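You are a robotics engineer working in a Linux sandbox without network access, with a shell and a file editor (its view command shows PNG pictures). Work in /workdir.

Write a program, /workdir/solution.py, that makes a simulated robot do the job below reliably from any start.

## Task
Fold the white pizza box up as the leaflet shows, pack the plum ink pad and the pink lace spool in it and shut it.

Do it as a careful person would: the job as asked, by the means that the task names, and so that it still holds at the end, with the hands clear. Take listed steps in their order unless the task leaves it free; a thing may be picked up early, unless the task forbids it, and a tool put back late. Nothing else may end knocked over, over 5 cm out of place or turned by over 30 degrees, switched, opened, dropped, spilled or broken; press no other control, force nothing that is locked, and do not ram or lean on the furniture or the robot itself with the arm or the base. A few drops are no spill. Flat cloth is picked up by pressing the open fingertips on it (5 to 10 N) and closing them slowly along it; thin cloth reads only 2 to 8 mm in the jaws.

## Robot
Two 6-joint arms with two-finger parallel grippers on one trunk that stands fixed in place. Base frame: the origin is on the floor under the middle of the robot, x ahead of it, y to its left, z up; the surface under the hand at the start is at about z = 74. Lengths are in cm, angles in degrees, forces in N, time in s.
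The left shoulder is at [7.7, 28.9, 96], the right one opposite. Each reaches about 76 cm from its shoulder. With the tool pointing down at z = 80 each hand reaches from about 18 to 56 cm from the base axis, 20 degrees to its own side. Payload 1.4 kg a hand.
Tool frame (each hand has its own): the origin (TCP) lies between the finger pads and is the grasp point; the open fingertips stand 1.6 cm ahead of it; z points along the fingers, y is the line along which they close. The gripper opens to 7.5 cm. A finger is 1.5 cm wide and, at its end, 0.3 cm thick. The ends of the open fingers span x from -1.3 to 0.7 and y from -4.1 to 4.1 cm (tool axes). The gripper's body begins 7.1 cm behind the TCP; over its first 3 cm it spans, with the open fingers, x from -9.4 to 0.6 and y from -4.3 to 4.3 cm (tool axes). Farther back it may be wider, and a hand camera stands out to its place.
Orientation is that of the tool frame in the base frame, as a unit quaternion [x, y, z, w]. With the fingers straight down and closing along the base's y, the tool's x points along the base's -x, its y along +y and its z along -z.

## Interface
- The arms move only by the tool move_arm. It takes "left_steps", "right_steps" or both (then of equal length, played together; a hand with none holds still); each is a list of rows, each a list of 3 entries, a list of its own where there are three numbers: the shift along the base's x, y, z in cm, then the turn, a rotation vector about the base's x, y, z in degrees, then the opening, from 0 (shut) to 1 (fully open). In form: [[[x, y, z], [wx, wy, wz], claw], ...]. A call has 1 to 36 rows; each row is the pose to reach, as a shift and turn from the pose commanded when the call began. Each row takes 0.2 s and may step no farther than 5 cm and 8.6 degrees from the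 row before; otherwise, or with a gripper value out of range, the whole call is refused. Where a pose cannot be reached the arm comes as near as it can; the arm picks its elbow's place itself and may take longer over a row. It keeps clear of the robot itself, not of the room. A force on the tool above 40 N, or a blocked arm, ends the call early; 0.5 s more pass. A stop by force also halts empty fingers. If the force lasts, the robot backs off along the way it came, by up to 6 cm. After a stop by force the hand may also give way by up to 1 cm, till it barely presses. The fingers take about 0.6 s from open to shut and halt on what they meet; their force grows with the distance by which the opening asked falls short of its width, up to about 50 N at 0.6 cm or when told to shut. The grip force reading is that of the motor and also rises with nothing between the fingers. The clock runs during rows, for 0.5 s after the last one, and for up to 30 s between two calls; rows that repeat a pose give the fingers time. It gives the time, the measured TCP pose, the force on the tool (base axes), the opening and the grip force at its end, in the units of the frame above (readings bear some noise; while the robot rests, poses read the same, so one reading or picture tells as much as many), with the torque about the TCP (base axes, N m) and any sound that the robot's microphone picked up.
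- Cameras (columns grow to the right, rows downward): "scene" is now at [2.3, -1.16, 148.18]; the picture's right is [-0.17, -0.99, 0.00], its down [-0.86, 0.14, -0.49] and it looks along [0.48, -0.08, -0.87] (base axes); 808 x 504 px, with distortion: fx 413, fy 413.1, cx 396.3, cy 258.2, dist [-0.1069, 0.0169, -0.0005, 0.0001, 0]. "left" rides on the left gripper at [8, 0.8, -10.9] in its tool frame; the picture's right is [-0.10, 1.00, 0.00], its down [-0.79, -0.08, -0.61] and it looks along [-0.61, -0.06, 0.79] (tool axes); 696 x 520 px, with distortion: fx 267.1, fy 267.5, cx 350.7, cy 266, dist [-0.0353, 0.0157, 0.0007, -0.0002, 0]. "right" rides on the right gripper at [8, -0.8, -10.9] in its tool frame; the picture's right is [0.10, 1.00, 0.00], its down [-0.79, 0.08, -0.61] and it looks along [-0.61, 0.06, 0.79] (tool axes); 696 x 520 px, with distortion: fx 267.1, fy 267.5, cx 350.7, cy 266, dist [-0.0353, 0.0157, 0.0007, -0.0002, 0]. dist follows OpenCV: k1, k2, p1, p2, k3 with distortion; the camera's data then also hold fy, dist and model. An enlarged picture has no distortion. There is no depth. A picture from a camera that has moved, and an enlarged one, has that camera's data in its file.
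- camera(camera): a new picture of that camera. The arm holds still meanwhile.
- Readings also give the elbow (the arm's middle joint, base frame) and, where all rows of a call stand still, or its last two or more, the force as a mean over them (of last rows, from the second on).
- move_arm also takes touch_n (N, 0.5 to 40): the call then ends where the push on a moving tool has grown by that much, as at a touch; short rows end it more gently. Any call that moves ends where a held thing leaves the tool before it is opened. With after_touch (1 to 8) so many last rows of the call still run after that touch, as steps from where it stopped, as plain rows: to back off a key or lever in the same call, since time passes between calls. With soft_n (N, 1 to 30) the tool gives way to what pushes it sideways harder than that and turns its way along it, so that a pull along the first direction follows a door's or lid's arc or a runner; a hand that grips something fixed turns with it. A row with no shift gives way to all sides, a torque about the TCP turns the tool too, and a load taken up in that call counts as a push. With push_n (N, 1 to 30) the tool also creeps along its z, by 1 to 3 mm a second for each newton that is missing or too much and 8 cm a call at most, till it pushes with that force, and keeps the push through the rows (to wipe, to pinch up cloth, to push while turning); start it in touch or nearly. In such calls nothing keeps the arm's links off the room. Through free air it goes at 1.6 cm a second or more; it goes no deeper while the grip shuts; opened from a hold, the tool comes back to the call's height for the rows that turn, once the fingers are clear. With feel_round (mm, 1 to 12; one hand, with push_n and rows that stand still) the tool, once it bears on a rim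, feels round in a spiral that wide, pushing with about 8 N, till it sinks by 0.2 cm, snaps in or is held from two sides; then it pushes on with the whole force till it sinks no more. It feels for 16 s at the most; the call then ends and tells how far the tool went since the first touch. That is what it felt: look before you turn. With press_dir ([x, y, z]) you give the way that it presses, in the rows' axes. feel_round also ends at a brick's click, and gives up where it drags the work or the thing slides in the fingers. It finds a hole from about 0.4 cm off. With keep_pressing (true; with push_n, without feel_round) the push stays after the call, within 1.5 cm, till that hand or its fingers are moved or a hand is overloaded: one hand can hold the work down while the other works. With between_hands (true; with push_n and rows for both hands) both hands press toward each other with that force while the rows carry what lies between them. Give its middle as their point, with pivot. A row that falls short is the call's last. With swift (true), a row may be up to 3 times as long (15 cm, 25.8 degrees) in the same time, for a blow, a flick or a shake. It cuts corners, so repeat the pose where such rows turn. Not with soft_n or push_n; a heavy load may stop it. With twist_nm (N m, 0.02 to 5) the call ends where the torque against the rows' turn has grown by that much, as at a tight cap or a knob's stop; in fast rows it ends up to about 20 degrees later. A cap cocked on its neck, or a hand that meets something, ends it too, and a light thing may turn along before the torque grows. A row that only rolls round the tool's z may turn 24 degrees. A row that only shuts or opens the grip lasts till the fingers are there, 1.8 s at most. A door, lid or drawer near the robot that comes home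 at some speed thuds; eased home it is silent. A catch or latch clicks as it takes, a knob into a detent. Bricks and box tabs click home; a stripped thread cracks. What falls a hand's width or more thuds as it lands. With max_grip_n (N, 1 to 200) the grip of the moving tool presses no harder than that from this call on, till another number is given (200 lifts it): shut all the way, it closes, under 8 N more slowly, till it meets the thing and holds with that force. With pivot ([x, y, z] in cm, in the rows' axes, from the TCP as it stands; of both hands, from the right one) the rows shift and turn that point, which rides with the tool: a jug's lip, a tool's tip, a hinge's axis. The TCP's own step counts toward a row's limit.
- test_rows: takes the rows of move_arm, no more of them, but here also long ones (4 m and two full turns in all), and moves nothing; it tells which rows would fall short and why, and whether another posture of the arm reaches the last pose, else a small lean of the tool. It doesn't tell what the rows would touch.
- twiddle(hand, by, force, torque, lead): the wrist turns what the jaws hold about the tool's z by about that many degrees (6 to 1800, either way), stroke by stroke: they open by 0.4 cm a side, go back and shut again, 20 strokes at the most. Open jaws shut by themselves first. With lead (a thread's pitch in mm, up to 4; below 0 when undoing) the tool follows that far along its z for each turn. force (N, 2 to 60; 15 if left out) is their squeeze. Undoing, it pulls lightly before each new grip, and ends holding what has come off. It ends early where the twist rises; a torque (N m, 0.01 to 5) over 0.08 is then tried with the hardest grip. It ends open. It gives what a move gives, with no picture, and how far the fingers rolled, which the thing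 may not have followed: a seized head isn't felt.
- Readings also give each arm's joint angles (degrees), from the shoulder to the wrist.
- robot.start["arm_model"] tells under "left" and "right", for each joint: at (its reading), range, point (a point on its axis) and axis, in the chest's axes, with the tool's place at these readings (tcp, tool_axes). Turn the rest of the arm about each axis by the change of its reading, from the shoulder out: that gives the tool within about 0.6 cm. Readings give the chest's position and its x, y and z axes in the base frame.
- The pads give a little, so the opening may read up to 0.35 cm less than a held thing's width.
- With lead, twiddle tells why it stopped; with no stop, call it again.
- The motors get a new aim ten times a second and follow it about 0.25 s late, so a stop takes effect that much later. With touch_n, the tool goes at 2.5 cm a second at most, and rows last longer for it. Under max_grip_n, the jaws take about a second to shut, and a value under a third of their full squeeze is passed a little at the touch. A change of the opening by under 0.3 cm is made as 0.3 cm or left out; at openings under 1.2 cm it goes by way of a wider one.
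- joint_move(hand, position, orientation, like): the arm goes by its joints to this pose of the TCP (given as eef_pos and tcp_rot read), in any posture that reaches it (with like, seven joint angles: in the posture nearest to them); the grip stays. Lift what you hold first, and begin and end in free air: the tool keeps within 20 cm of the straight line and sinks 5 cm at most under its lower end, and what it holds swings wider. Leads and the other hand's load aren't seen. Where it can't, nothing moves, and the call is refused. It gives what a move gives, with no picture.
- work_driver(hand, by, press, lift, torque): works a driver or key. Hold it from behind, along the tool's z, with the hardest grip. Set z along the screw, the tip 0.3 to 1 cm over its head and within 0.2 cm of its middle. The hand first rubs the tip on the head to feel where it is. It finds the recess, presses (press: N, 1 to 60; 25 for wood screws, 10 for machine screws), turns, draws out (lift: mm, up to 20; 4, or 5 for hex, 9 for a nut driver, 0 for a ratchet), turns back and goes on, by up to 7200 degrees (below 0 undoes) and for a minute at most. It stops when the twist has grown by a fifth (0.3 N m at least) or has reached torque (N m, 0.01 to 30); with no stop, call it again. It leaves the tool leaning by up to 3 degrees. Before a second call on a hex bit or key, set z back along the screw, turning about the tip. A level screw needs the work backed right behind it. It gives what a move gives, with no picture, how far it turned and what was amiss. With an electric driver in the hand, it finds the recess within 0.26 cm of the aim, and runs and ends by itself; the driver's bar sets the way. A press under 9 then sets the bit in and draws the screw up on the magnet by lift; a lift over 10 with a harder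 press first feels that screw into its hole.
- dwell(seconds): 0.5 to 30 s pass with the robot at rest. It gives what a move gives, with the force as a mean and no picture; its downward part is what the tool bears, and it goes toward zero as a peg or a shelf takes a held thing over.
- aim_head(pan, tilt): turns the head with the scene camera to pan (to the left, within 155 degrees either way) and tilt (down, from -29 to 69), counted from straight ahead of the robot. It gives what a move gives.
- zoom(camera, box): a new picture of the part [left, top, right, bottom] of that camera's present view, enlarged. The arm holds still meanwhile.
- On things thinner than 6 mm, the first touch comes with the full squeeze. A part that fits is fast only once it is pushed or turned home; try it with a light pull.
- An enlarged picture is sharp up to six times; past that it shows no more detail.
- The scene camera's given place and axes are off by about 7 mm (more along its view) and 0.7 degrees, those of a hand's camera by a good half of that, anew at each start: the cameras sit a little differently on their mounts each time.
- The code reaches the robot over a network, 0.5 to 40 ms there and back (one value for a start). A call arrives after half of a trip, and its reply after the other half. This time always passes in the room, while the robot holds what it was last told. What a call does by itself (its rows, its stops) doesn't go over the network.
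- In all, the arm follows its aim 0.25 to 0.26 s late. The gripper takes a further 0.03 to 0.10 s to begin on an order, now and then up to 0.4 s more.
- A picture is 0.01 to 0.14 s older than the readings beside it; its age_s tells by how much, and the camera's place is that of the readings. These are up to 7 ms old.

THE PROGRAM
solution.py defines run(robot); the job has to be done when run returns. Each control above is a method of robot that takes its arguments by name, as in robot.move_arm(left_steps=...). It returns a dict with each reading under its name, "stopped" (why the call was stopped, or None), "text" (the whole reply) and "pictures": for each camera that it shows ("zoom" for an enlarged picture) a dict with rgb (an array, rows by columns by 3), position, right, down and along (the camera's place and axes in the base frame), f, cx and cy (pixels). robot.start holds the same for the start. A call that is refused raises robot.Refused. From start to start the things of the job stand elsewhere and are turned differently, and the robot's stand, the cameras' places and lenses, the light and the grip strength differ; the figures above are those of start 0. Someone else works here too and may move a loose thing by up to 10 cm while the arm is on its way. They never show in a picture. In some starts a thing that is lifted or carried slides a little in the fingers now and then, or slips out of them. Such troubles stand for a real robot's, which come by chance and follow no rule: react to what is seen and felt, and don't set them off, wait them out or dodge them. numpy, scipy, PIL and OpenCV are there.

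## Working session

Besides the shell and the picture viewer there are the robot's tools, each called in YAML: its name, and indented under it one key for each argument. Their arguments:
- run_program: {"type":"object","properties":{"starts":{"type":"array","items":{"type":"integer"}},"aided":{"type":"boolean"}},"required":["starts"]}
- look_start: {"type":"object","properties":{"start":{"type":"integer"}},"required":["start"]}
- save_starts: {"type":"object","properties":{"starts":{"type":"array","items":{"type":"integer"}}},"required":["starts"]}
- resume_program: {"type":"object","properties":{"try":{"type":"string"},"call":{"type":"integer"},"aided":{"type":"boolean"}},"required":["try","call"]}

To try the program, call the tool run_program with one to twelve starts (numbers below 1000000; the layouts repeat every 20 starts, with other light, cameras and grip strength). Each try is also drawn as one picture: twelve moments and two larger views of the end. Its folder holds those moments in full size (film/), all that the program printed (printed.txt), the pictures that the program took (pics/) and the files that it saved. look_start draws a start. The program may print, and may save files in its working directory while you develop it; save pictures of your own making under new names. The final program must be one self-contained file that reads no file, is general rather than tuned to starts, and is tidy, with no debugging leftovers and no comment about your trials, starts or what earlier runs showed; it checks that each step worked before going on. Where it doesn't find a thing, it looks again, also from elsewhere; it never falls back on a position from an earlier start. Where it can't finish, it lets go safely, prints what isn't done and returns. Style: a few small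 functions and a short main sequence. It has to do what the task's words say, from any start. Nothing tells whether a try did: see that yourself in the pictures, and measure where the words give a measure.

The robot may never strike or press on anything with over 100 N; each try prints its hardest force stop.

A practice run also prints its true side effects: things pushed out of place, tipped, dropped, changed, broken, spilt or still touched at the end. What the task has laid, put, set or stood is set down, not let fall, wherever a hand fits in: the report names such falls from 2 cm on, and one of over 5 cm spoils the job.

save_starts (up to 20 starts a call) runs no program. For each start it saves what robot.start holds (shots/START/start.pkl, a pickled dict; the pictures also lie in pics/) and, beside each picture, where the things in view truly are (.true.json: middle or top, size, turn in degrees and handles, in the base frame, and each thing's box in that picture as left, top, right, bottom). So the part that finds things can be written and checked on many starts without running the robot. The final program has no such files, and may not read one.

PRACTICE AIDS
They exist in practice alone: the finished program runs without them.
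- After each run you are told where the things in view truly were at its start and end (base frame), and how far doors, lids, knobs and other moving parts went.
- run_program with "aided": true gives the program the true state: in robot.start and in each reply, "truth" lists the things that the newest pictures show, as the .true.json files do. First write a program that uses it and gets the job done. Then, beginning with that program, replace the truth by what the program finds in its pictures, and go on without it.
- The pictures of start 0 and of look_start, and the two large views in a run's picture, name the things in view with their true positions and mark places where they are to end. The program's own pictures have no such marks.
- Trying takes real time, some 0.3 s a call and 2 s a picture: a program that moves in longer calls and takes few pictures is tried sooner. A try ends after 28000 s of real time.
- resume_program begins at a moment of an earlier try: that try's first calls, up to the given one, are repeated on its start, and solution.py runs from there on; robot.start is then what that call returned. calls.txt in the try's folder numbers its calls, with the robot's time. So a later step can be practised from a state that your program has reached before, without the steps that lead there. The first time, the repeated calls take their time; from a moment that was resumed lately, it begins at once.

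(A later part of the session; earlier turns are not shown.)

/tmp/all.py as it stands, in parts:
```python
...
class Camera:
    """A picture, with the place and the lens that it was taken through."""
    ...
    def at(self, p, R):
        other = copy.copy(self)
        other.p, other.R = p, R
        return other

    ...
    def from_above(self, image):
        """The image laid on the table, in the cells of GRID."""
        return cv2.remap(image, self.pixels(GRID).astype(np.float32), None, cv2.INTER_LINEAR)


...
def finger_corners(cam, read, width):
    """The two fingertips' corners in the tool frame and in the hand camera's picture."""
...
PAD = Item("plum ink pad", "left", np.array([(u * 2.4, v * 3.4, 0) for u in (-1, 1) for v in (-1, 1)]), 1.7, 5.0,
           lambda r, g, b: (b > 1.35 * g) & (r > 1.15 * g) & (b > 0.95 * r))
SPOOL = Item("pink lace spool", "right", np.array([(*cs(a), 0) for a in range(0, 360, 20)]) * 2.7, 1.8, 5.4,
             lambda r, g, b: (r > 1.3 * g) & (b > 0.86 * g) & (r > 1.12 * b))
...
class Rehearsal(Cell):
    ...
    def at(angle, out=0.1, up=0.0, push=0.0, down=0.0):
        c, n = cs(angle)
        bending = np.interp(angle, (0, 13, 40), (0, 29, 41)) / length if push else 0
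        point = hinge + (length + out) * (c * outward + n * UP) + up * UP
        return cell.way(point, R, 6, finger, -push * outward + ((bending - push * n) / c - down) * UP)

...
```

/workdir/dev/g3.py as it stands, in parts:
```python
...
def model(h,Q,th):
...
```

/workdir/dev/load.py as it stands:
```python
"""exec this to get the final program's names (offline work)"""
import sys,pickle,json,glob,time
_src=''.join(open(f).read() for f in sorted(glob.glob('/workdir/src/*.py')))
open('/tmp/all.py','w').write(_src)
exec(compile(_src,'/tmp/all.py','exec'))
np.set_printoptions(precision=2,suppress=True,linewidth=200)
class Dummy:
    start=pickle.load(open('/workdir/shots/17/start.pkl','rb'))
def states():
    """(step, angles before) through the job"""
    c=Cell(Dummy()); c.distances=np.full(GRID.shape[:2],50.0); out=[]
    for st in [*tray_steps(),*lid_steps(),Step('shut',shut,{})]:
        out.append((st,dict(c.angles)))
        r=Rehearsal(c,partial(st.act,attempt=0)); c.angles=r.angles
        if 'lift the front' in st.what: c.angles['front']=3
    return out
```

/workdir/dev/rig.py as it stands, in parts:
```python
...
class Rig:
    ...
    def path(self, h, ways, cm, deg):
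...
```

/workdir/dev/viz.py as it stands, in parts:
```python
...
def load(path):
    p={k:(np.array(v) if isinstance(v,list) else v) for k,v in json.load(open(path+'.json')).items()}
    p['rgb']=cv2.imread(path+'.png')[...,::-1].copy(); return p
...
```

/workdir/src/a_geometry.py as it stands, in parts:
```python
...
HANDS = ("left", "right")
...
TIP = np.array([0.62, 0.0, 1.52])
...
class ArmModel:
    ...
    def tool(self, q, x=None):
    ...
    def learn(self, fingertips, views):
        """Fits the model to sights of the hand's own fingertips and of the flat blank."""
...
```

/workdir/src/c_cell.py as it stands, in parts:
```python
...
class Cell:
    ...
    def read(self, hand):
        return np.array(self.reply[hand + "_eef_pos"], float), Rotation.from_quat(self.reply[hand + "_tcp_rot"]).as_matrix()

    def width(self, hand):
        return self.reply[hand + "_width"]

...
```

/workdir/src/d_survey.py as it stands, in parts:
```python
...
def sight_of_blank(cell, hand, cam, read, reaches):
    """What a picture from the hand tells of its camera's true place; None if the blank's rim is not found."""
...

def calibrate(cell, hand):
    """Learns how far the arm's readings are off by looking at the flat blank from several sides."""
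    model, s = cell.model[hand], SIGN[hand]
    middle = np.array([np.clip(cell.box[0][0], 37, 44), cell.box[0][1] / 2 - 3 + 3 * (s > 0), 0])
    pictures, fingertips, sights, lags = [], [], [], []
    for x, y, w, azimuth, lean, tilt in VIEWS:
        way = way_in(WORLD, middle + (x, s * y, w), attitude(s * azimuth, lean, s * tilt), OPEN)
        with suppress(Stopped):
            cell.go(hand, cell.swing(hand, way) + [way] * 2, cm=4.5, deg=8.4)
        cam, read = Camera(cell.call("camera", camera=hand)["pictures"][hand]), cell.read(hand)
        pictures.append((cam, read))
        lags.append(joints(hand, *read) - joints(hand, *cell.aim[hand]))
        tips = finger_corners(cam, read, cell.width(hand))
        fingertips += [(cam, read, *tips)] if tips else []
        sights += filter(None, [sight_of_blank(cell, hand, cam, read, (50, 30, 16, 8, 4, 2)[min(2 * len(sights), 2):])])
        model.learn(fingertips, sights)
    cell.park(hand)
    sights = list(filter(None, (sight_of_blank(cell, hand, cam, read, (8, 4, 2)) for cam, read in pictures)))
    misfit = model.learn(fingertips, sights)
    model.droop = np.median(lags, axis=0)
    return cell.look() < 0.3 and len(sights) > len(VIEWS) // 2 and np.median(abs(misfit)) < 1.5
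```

run_program:
  starts: [21,26,28,22]
  aided: true

```text
start 21: the program ran to its end; ended at 99 s after 67 calls; force stops 0; side effects: none; picture: runs/058_start21/film.png
truly, at the start (base frame, cm): white pizza box middle [31.8, -0.9, 74.1], turned -158.0 degrees; plum ink pad middle [32.3, 28.0, 74.8], turned -97.0 degrees; white pizza box inside top [31.9, -1.1, 74.3], turned -158.0 degrees; pink lace spool middle [35.2, -39.3, 74.9], turned -55.0 degrees; white pizza box wall top middle [27.0, 11.2, 74.1], turned to -0.0 degrees (shut 90.0, open 0.0); white pizza box front wall middle [28.0, 8.6, 74.1], turned to -0.0 degrees (shut 90.0, open 0.0); white pizza box inner wall middle [25.9, 13.7, 74.1], turned to 0.0 degrees (shut 90.0, open 0.0); white pizza box left front ear middle [38.2, 12.9, 74.1], turned to -0.0 degrees (shut 90.0, open 0.0); white pizza box right lid wing middle [30.1, -23.7, 74.1], turned to 0.0 degrees (shut 90.0, open 0.0); white pizza box lid middle [39.3, -19.6, 74.1], turned to 0.0 degrees (shut 90.0, open 0.0); white pizza box right back ear middle [25.4, -14.6, 74.1], turned to 0.0 degrees (shut 90.0, open 0.0); white pizza box left side middle [42.1, 3.2, 74.1], turned to 0.0 degrees (shut 90.0, open 0.0); white pizza box lid flap middle [42.8, -28.3, 74.1], turned to 0.0 degrees (shut 90.0, open 0.0); white pizza box back wall middle [35.7, -10.5, 74.1], turned to -0.0 degrees (shut 90.0, open 0.0); white pizza box right front ear middle [17.6, 4.7, 74.1], turned to -0.0 degrees (shut 90.0, open 0.0); white pizza box left lid wing middle [48.7, -16.2, 74.1], turned to 0.0 degrees (shut 90.0, open 0.0)
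truly, at the end (base frame, cm): white pizza box middle [31.8, -0.9, 74.1], turned -158.0 degrees; plum ink pad middle [32.3, 28.0, 74.8], turned -97.0 degrees; white pizza box inside top [31.9, -1.1, 74.3], turned -158.0 degrees; pink lace spool middle [35.2, -39.3, 74.9], turned -55.0 degrees; white pizza box right lid wing middle [30.1, -23.7, 74.1], turned to 0.0 degrees (shut 90.0, open 0.0); white pizza box lid flap middle [42.8, -28.3, 74.1], turned to 0.0 degrees (shut 90.0, open 0.0); pink t-shirt middle [51.5, 45.7, 76.2], its own corners (two of the hem, then the upper outer ends) [[53.8, 40.6, 74.3], [50.9, 46.1, 74.2], [57.7, 48.9, 74.1], [40.0, 41.3, 74.1]], the middle of its top edge [48.0, 50.2, 74.2], 22% lying open; white pizza box lid middle [39.3, -19.6, 74.1], turned to 0.0 degrees (shut 90.0, open 0.0); white pizza box inner wall middle [25.9, 13.7, 74.1], turned to 0.0 degrees (shut 90.0, open 0.0); white pizza box right back ear middle [25.4, -14.6, 74.1], turned to 0.0 degrees (shut 90.0, open 0.0); white pizza box left front ear middle [38.2, 12.9, 74.1], turned to -0.0 degrees (shut 90.0, open 0.0); white pizza box wall top middle [27.0, 11.2, 74.1], turned to -0.0 degrees (shut 90.0, open 0.0); white pizza box front wall middle [28.0, 8.6, 74.1], turned to -0.0 degrees (shut 90.0, open 0.0); white pizza box back wall middle [35.7, -10.5, 74.1], turned to -0.0 degrees (shut 90.0, open 0.0); white pizza box left lid wing middle [48.7, -16.2, 74.1], turned to 0.0 degrees (shut 90.0, open 0.0); white pizza box right front ear middle [17.6, 4.7, 74.1], turned to -0.0 degrees (shut 90.0, open 0.0)
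truly, parts that move: white pizza box wall top turns from 90 (shut) to 0 (open) degrees: -0 at the start, -0 to -0 on the way, -0 at the end; white pizza box front wall turns from 90 (shut) to 0 (open) degrees: -0 at the start, -0 to -0 on the way, -0 at the end; white pizza box inner wall turns from 90 (shut) to 0 (open) degrees: 0 at the start, 0 to 0 on the way, 0 at the end; white pizza box left front ear turns from 90 (shut) to 0 (open) degrees: -0 at the start, -0 to -0 on the way, -0 at the end; white pizza box right lid wing turns from 90 (shut) to 0 (open) degrees: 0 at the start, 0 to 0 on the way, 0 at the end; white pizza box lid turns from 90 (shut) to 0 (open) degrees: 0 at the start, 0 to 0 on the way, 0 at the end; white pizza box right back ear turns from 90 (shut) to 0 (open) degrees: 0 at the start, 0 to 0 on the way, 0 at the end; white pizza box left side turns from 90 (shut) to 0 (open) degrees: 0 at the start, 0 to 0 on the way, 0 at the end
box [33.47 -0.19 21.72] [31.8 -0.9 22. 0. ] edge 16.9
plum [34.3 28.9 -8.7] [2. 0.9]
pink [36.53 -38.41 -46.65] [1.33 0.89]
left True [2.6 0.7 -0.1 -0.4 -1.5 0.7 1.1 0. 1.2 1.5 -1.3 0.2 0.5 0.8 -0.8] [-0.07 -0.09 0.03 0.02 0.18 -0.07]
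right True [2.2 0.9 -0.2 0.3 -1.2 -0.4 0.4 0. 1.2 -0.5 -0.2 0.3 0.6 0.9 -0.7] [-0.08 0.06 -0.05 0.16 0.16 -0.22]
calls 67 real 96s

start 26: the program ran to its end; ended at 100 s after 67 calls; force stops 0; side effects: none; picture: runs/058_start26/film.png
truly, at the start (base frame, cm): white pizza box middle [51.2, 12.3, 74.1], turned -169.0 degrees; plum ink pad middle [57.1, 42.5, 74.8], turned -116.0 degrees; white pizza box inside top [51.2, 12.2, 74.3], turned -169.0 degrees; pink lace spool middle [50.6, -30.6, 74.9], turned -113.0 degrees; white pizza box right front ear middle [38.3, 20.5, 74.1], turned to -0.0 degrees (shut 90.0, open 0.0); white pizza box right side middle [40.3, 10.2, 74.1], turned to 0.0 degrees (shut 90.0, open 0.0); white pizza box wall top middle [48.6, 25.2, 74.1], turned to -0.0 degrees (shut 90.0, open 0.0); white pizza box front wall middle [49.1, 22.5, 74.1], turned to -0.0 degrees (shut 90.0, open 0.0); white pizza box inner wall middle [48.1, 27.8, 74.1], turned to 0.0 degrees (shut 90.0, open 0.0); white pizza box right back ear middle [42.3, 0.1, 74.1], turned to 0.0 degrees (shut 90.0, open 0.0); white pizza box left front ear middle [59.9, 24.8, 74.1], turned to -0.0 degrees (shut 90.0, open 0.0); white pizza box back wall middle [53.2, 2.2, 74.1], turned to -0.0 degrees (shut 90.0, open 0.0); white pizza box left side middle [62.0, 14.5, 74.1], turned to 0.0 degrees (shut 90.0, open 0.0); white pizza box right lid wing middle [45.3, -9.7, 74.1], turned to 0.0 degrees (shut 90.0, open 0.0); white pizza box left back ear middle [64.0, 4.4, 74.1], turned to 0.0 degrees (shut 90.0, open 0.0); white pizza box lid middle [55.1, -7.4, 74.1], turned to 0.0 degrees (shut 90.0, open 0.0)
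truly, at the end (base frame, cm): white pizza box middle [51.2, 12.3, 74.1], turned -169.0 degrees; plum ink pad middle [57.1, 42.5, 74.8], turned -116.0 degrees; white pizza box inside top [51.2, 12.2, 74.3], turned -169.0 degrees; pink lace spool middle [50.6, -30.6, 74.9], turned -113.0 degrees; white pizza box right front ear middle [38.3, 20.5, 74.1], turned to -0.0 degrees (shut 90.0, open 0.0); white pizza box inner wall middle [48.1, 27.8, 74.1], turned to 0.0 degrees (shut 90.0, open 0.0); white pizza box wall top middle [48.6, 25.2, 74.1], turned to -0.0 degrees (shut 90.0, open 0.0); white pizza box front wall middle [49.1, 22.5, 74.1], turned to -0.0 degrees (shut 90.0, open 0.0); white pizza box right side middle [40.3, 10.2, 74.1], turned to 0.0 degrees (shut 90.0, open 0.0); white pizza box left front ear middle [59.9, 24.8, 74.1], turned to -0.0 degrees (shut 90.0, open 0.0); white pizza box right lid wing middle [45.3, -9.7, 74.1], turned to 0.0 degrees (shut 90.0, open 0.0); white pizza box lid flap middle [56.9, -16.6, 74.1], turned to 0.0 degrees (shut 90.0, open 0.0)
truly, parts that move: white pizza box right front ear turns from 90 (shut) to 0 (open) degrees: -0 at the start, -0 to -0 on the way, -0 at the end; white pizza box right side turns from 90 (shut) to 0 (open) degrees: 0 at the start, 0 to 0 on the way, 0 at the end; white pizza box wall top turns from 90 (shut) to 0 (open) degrees: -0 at the start, -0 to -0 on the way, -0 at the end; white pizza box front wall turns from 90 (shut) to 0 (open) degrees: -0 at the start, -0 to -0 on the way, -0 at the end; white pizza box inner wall turns from 90 (shut) to 0 (open) degrees: 0 at the start, 0 to 0 on the way, 0 at the end; white pizza box right back ear turns from 90 (shut) to 0 (open) degrees: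 0 at the start, 0 to 0 on the way, 0 at the end; white pizza box left front ear turns from 90 (shut) to 0 (open) degrees: -0 at the start, -0 to -0 on the way, -0 at the end; white pizza box back wall turns from 90 (shut) to 0 (open) degrees: -0 at the start, -0 to -0 on the way, -0 at the end
box [51.49 12.75 11.48] [51.2 12.3 11. 0. ] edge 36.2
plum [57.64 43.09 -33. ] [0.54 0.59]
pink [50.97 -30.09 -43.2 ] [0.37 0.51]
left True [3. 0.6 -0.6 -0.2 -1.1 -0.3 -0.1 0.4 5.7 -0.6 2.1 0.4 0.6 0.8 -0.6] [-0.01 -0.16 0.03 0.01 0.15 0.05]
right True [-0.9 0.4 -0.1 0.5 -1.1 0.4 0.7 -0.6 -2.7 1.2 -0. 0.2 0.5 0.9 -0.6] [-0.02 -0.12 0.13 -0.05 0.15 -0.24]
calls 67 real 94s

start 28: the program ran to its end; ended at 100 s after 67 calls; force stops 0; side effects: none; picture: runs/058_start28/film.png
truly, at the start (base frame, cm): white pizza box middle [46.8, 3.1, 74.1], turned 160.0 degrees; plum ink pad middle [40.2, 26.7, 74.8], turned -59.0 degrees; white pizza box inside top [46.7, 3.0, 74.3], turned 160.0 degrees; pink lace spool middle [42.3, -35.1, 74.9], turned -94.0 degrees; white pizza box right lid wing middle [30.4, -12.6, 74.1], turned to 0.0 degrees (shut 90.0, open 0.0); white pizza box right side middle [36.4, 6.9, 74.1], turned to 0.0 degrees (shut 90.0, open 0.0); white pizza box right back ear middle [32.9, -2.7, 74.1], turned to 0.0 degrees (shut 90.0, open 0.0); white pizza box lid middle [39.9, -15.8, 74.1], turned to 0.0 degrees (shut 90.0, open 0.0); white pizza box right front ear middle [40.0, 16.8, 74.1], turned to -0.0 degrees (shut 90.0, open 0.0); white pizza box back wall middle [43.2, -6.6, 74.1], turned to -0.0 degrees (shut 90.0, open 0.0); white pizza box lid flap middle [36.7, -24.6, 74.1], turned to 0.0 degrees (shut 90.0, open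 0.0); white pizza box front wall middle [50.3, 12.8, 74.1], turned to -0.0 degrees (shut 90.0, open 0.0); white pizza box left lid wing middle [49.2, -19.5, 74.1], turned to 0.0 degrees (shut 90.0, open 0.0); white pizza box wall top middle [51.2, 15.4, 74.1], turned to -0.0 degrees (shut 90.0, open 0.0); white pizza box inner wall middle [52.2, 18.0, 74.1], turned to 0.0 degrees (shut 90.0, open 0.0); white pizza box left back ear middle [53.6, -10.3, 74.1], turned to 0.0 degrees (shut 90.0, open 0.0)
truly, at the end (base frame, cm): white pizza box middle [46.8, 3.1, 74.1], turned 160.0 degrees; plum ink pad middle [40.2, 26.7, 74.8], turned -59.0 degrees; white pizza box inside top [46.7, 3.0, 74.3], turned 160.0 degrees; pink lace spool middle [42.3, -35.1, 74.9], turned -94.0 degrees; white pizza box lid flap middle [36.7, -24.6, 74.1], turned to 0.0 degrees (shut 90.0, open 0.0); white pizza box lid middle [39.9, -15.8, 74.1], turned to 0.0 degrees (shut 90.0, open 0.0); white pizza box right front ear middle [40.0, 16.8, 74.1], turned to -0.0 degrees (shut 90.0, open 0.0); white pizza box left lid wing middle [49.2, -19.5, 74.1], turned to 0.0 degrees (shut 90.0, open 0.0); white pizza box right lid wing middle [30.4, -12.6, 74.1], turned to 0.0 degrees (shut 90.0, open 0.0); pink t-shirt middle [61.5, 50.7, 76.2], its own corners (two of the hem, then the upper outer ends) [[63.8, 45.7, 74.3], [60.9, 51.1, 74.2], [67.7, 54.0, 74.1], [50.0, 46.3, 74.1]], the middle of its top edge [58.0, 55.3, 74.2], 22% lying open; white pizza box inner wall middle [52.2, 18.0, 74.1], turned to 0.0 degrees (shut 90.0, open 0.0); white pizza box wall top middle [51.2, 15.4, 74.1], turned to -0.0 degrees (shut 90.0, open 0.0); white pizza box front wall middle [50.3, 12.8, 74.1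], turned to -0.0 degrees (shut 90.0, open 0.0); white pizza box right side middle [36.4, 6.9, 74.1], turned to 0.0 degrees (shut 90.0, open 0.0); white pizza box back wall middle [43.2, -6.6, 74.1], turned to -0.0 degrees (shut 90.0, open 0.0); white pizza box left back ear middle [53.6, -10.3, 74.1], turned to 0.0 degrees (shut 90.0, open 0.0)
truly, parts that move: white pizza box right lid wing turns from 90 (shut) to 0 (open) degrees: 0 at the start, 0 to 0 on the way, 0 at the end; white pizza box right side turns from 90 (shut) to 0 (open) degrees: 0 at the start, 0 to 0 on the way, 0 at the end; white pizza box right back ear turns from 90 (shut) to 0 (open) degrees: 0 at the start, 0 to 0 on the way, 0 at the end; white pizza box lid turns from 90 (shut) to 0 (open) degrees: 0 at the start, 0 to 0 on the way, 0 at the end; white pizza box right front ear turns from 90 (shut) to 0 (open) degrees: -0 at the start, -0 to -0 on the way, -0 at the end; white pizza box back wall turns from 90 (shut) to 0 (open) degrees: -0 at the start, -0 to -0 on the way, -0 at the end; white pizza box lid flap turns from 90 (shut) to 0 (open) degrees: 0 at the start, 0 to 0 on the way, 0 at the end; white pizza box front wall turns from 90 (shut) to 0 (open) degrees: -0 at the start, -0 to -0 on the way, -0 at the end
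box [45.63 2.07 -20.52] [46.8 3.1 -20. 0. ] edge 25.4
plum [39.4 25.62 29.55] [-0.8 -1.08]
pink [40.73 -36.07 -93.3 ] [-1.57 -0.97]
left True [-1.4 -0.5 -0.2 -0.4 -1.8 0.4 1. -0.2 -1.4 -0.3 1.1 0.3 0.5 0.9 -0.7] [0.01 -0.1 0.23 -0.04 0.24 -0.12]
right True [-2.7 -0.7 0.1 0.4 -1.5 -0.5 0.9 -0.1 -3.4 -0.5 -4.3 0.3 0.5 0.7 -0.9] [-0.01 -0.1 0.17 -0.01 0.14 -0.07]
calls 67 real 98s

start 22: the program ran to its end; ended at 101 s after 67 calls; force stops 0; side effects: none; picture: runs/058_start22/film.png
truly, at the start (base frame, cm): white pizza box middle [30.9, -10.5, 74.1], turned 155.0 degrees; plum ink pad middle [36.0, 17.7, 74.8], turned -82.0 degrees; white pizza box inside top [30.8, -10.7, 74.3], turned 155.0 degrees; pink lace spool middle [31.5, -50.4, 74.9], turned -100.0 degrees; white pizza box right front ear middle [25.3, 3.6, 74.1], turned to -0.0 degrees (shut 90.0, open 0.0); white pizza box left lid wing middle [31.4, -33.3, 74.1], turned to 0.0 degrees (shut 90.0, open 0.0); white pizza box front wall middle [35.2, -1.2, 74.1], turned to -0.0 degrees (shut 90.0, open 0.0); white pizza box wall top middle [36.4, 1.3, 74.1], turned to -0.0 degrees (shut 90.0, open 0.0); white pizza box right side middle [20.8, -5.9, 74.1], turned to 0.0 degrees (shut 90.0, open 0.0); white pizza box inner wall middle [37.5, 3.8, 74.1], turned to 0.0 degrees (shut 90.0, open 0.0); white pizza box lid middle [22.4, -28.8, 74.1], turned to -0.0 degrees (shut 90.0, open 0.0); white pizza box left back ear middle [36.5, -24.5, 74.1], turned to 0.0 degrees (shut 90.0, open 0.0); white pizza box lid flap middle [18.4, -37.3, 74.1], turned to 0.0 degrees (shut 90.0, open 0.0); white pizza box back wall middle [26.5, -19.9, 74.1], turned to -0.0 degrees (shut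 90.0, open 0.0); white pizza box left front ear middle [45.3, -5.7, 74.1], turned to -0.0 degrees (shut 90.0, open 0.0); white pizza box right back ear middle [16.5, -15.2, 74.1], turned to 0.0 degrees (shut 90.0, open 0.0)
truly, at the end (base frame, cm): white pizza box middle [30.9, -10.5, 74.1], turned 155.0 degrees; plum ink pad middle [36.0, 17.7, 74.8], turned -82.0 degrees; white pizza box inside top [30.8, -10.7, 74.3], turned 155.0 degrees; pink lace spool middle [31.5, -50.4, 74.9], turned -100.0 degrees; white pizza box left lid wing middle [31.4, -33.3, 74.1], turned to 0.0 degrees (shut 90.0, open 0.0); white pizza box lid flap middle [18.4, -37.3, 74.1], turned to 0.0 degrees (shut 90.0, open 0.0); white pizza box lid middle [22.4, -28.8, 74.1], turned to -0.0 degrees (shut 90.0, open 0.0); white pizza box left back ear middle [36.5, -24.5, 74.1], turned to 0.0 degrees (shut 90.0, open 0.0); pink t-shirt middle [51.5, 40.7, 76.2], its own corners (two of the hem, then the upper outer ends) [[53.8, 35.6, 74.3], [50.9, 41.1, 74.2], [57.7, 43.9, 74.1], [40.0, 36.3, 74.1]], the middle of its top edge [48.0, 45.2, 74.2], 22% lying open; white pizza box back wall middle [26.5, -19.9, 74.1], turned to -0.0 degrees (shut 90.0, open 0.0); white pizza box right lid wing middle [13.1, -24.8, 74.1], turned to 0.0 degrees (shut 90.0, open 0.0); white pizza box left side middle [40.9, -15.2, 74.1], turned to 0.0 degrees (shut 90.0, open 0.0); white pizza box right back ear middle [16.5, -15.2, 74.1], turned to 0.0 degrees (shut 90.0, open 0.0); kit box leaflet middle [63.5, -23.6, 87.3], turned -78.0 degrees; white pizza box right side middle [20.8, -5.9, 74.1], turned to 0.0 degrees (shut 90.0, open 0.0); white pizza box right front ear middle [25.3, 3.6, 74.1], turned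 to -0.0 degrees (shut 90.0, open 0.0)
truly, parts that move: white pizza box right front ear turns from 90 (shut) to 0 (open) degrees: -0 at the start, -0 to -0 on the way, -0 at the end; white pizza box left lid wing turns from 90 (shut) to 0 (open) degrees: 0 at the start, 0 to 0 on the way, 0 at the end; white pizza box front wall turns from 90 (shut) to 0 (open) degrees: -0 at the start, -0 to -0 on the way, -0 at the end; white pizza box wall top turns from 90 (shut) to 0 (open) degrees: -0 at the start, -0 to -0 on the way, -0 at the end; white pizza box right side turns from 90 (shut) to 0 (open) degrees: 0 at the start, 0 to 0 on the way, 0 at the end; white pizza box inner wall turns from 90 (shut) to 0 (open) degrees: 0 at the start, 0 to 0 on the way, 0 at the end; white pizza box lid turns from 90 (shut) to 0 (open) degrees: -0 at the start, -0 to -0 on the way, -0 at the end; white pizza box left back ear turns from 90 (shut) to 0 (open) degrees: 0 at the start, 0 to 0 on the way, 0 at the end
box [30.5 -9.95 -25. ] [30.9 -10.5 -25. 0. ] edge 8.8
plum [35.62 18.2 10.35] [-0.38 0.5 ]
pink [30.98 -49.66 -37.65] [-0.52 0.74]
left True [0.2 0.8 -0.3 -0.5 -1. 0.4 0.5 -0.4 1.2 0.7 1. 0.3 0.5 0.9 -0.8] [0.01 0.08 -0.08 0.13 0.19 -0.11]
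right True [0.3 0.5 -0.2 0.1 -1.1 -0.3 0.4 -0.1 1.2 -1.6 -2.9 0.3 0.6 0.9 -0.5] [-0.07 -0.15 0.05 0.03 0.15 -0.16]
calls 67 real 98s
```

```bash
cd /workdir && cat >> dev/load.py <<'E'
import zlib
def pic(path):
    p=json.load(open(path[:-4]+'.json')); p['rgb']=cv2.imread(path)[...,::-1].copy(); return p
def cell_of(run,tag='ready'):
    d=pickle.loads(zlib.decompress(pickle.load(open(glob.glob(f'/workdir/runs/{run}')[0]+'/marks.pkl','rb'))[tag])); cell=Cell(Dummy())
    for h,(x,droop) in d.pop("x").items(): cell.model[h].x,cell.model[h].droop=x,droop
    cell.eye=Camera.__new__(Camera); cell.eye.__dict__.update(d.pop("eye"),image=np.zeros((504,808,3),np.float32))
    cell.items={n:(PAD if n==PAD.name else SPOOL,p) for n,p in d.pop("items").items()}; d.pop('calls'); cell.__dict__.update(d); return cell
def log_of(run): return pickle.load(open(glob.glob(f'/workdir/runs/{run}')[0]+'/log.pkl','rb'))
def sheet(ims,cols=3,w=530,out='/tmp/a.png'):
    ims=[cv2.imread(p) if isinstance(p,str) else np.ascontiguousarray(p[...,::-1]) for p in ims]
    ims=[cv2.resize(i,(w,int(w*i.shape[0]/i.shape[1])),interpolation=cv2.INTER_AREA) for i in ims]
    h=max(i.shape[0] for i in ims); S=np.zeros(((len(ims)+cols-1)//cols*h,cols*w,3),np.uint8)
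    for k,i in enumerate(ims): S[k//cols*h:k//cols*h+i.shape[0],k%cols*w:(k%cols+1)*w]=i
    cv2.imwrite(out,S)
E
cat > /tmp/t5.py <<'E'
exec(open('/workdir/dev/load.py').read())
ims=[]
for run in('058_start21','058_start22','058_start26','058_start28'):
    c=cell_of(run); log,looks=log_of(run); P=sorted(glob.glob(f'/workdir/runs/{run}/pics/*.png'))
    sc=[p for p in P if 'scene' in p][-1]; cam=Camera(pic(sc)).at(c.eye.p,c.eye.R)
    top=cam.from_above(cam.image).clip(0,255).astype(np.uint8); top=cv2.resize(top,None,fx=3,fy=3)
    for m,col in((c.obstacles,(255,0,0)),((c.bare>4).astype(np.uint8),(0,160,0))):
        cv2.drawContours(top,[k*3 for k in cv2.findContours(m,cv2.RETR_LIST,cv2.CHAIN_APPROX_NONE)[0]],-1,col,1)
    for x in range(20,90,10): cv2.putText(top,str(x),(0,int((x-10)*6)),0,.4,(0,0,255))
    ims.append(top[::-1,::-1].copy())
    for h in HANDS:
        H=[p for p in P if p.endswith(h+'.png')][1:]; R=[l for l in log if l[1]=='camera' and 'calibrate' in l[2]][14*(h=='right'):][:14]
        S=[];T=[]
        for p,l in zip(H,R):
            c.reply=l[4]; cam=Camera(pic(p)); read=c.read(h); s=sight_of_blank(c,h,cam,read,(8,4,2)); S.append(s); t=finger_corners(cam,read,c.width(h))
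            if t: T.append((cam,read,*t))
        good=[s for s in S if s]; m=c.model[h]; r=m.learn(T,good); x0=m.x.copy()
        # leave-one-out tip shift
        d=[]
        for k in range(len(good)):
            m.x=x0.copy(); m.learn(T,good[:k]+good[k+1:]); f=lambda x:(lambda p,R:p+R@TIP)(*m.tool(good[k][2],x)); d.append(f(m.x)-f(x0))
        m.x=x0
        print(run,h,len(H),len(good),len(T),'tips',np.abs(r[:4*len(T)]).mean().round(2),'views',np.sqrt((r[4*len(T):].reshape(-1,6)**2).mean(1)).round(1),'loo',np.sqrt((np.array(d)**2).mean(0)),m.x[15:])
sheet(ims,2,780)
E
python3 /tmp/t5.py
```

```text
058_start21 left 14 14 14 tips 1.99 views [0.9 0.6 0.4 0.9 0.3 0.9 0.9 0.7 0.8 0.7 0.6 0.9 0.6 0.4] loo [0.02 0.02 0.01] [ 0.15 -0.17  0.08 -0.25  0.22  0.15]
058_start21 right 14 14 14 tips 2.14 views [0.5 0.4 0.6 0.5 0.2 0.7 0.6 0.4 0.5 0.5 0.6 0.6 0.6 0.9] loo [0.02 0.02 0.01] [-0.64  0.15  0.57  0.06  0.24 -0.2 ]
058_start22 left 14 14 14 tips 3.0 views [0.7 0.6 0.5 1.2 0.4 0.9 1.2 0.5 0.5 0.6 0.3 1.1 0.6 0.3] loo [0.02 0.02 0.01] [ 0.13 -0.06  0.1   0.05 -0.02  0.3 ]
058_start22 right 14 14 14 tips 1.99 views [0.3 0.3 0.4 0.4 0.5 0.6 0.3 0.3 0.6 0.6 0.5 0.5 0.4 0.9] loo [0.02 0.02 0.01] [-0.44  0.12  0.02 -0.01 -0.36  0.19]
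058_start26 left 14 14 14 tips 2.59 views [0.5 0.3 0.9 0.7 0.3 0.9 0.5 1.1 0.4 0.7 0.7 0.2 0.7 0.3] loo [0.02 0.02 0.01] [-0.03 -0.25 -0.   -0.45 -0.18 -0.31]
058_start26 right 14 14 14 tips 2.15 views [0.4 0.6 0.6 0.8 0.7 0.9 0.5 1.1 8.2 0.9 0.6 0.6 0.9 0.9] loo [0.02 0.02 0.04] [-0.12 -0.24 -0.29  0.14 -0.07  0.14]
058_start28 left 14 14 14 tips 2.79 views [0.2 0.6 0.3 0.4 0.5 0.9 0.4 0.6 0.6 0.7 0.5 0.4 0.6 0.3] loo [0.02 0.02 0.01] [-0.39 -0.02  0.4  -0.22  0.04  0.17]
058_start28 right 14 13 14 tips 1.22 views [0.5 0.6 0.7 1.  0.6 0.8 0.4 9.  0.9 0.6 0.3 1.2 0.5] loo [0.02 0.01 0.03] [ 0.25  0.11 -0.4  -0.22 -0.18 -0.06]
```

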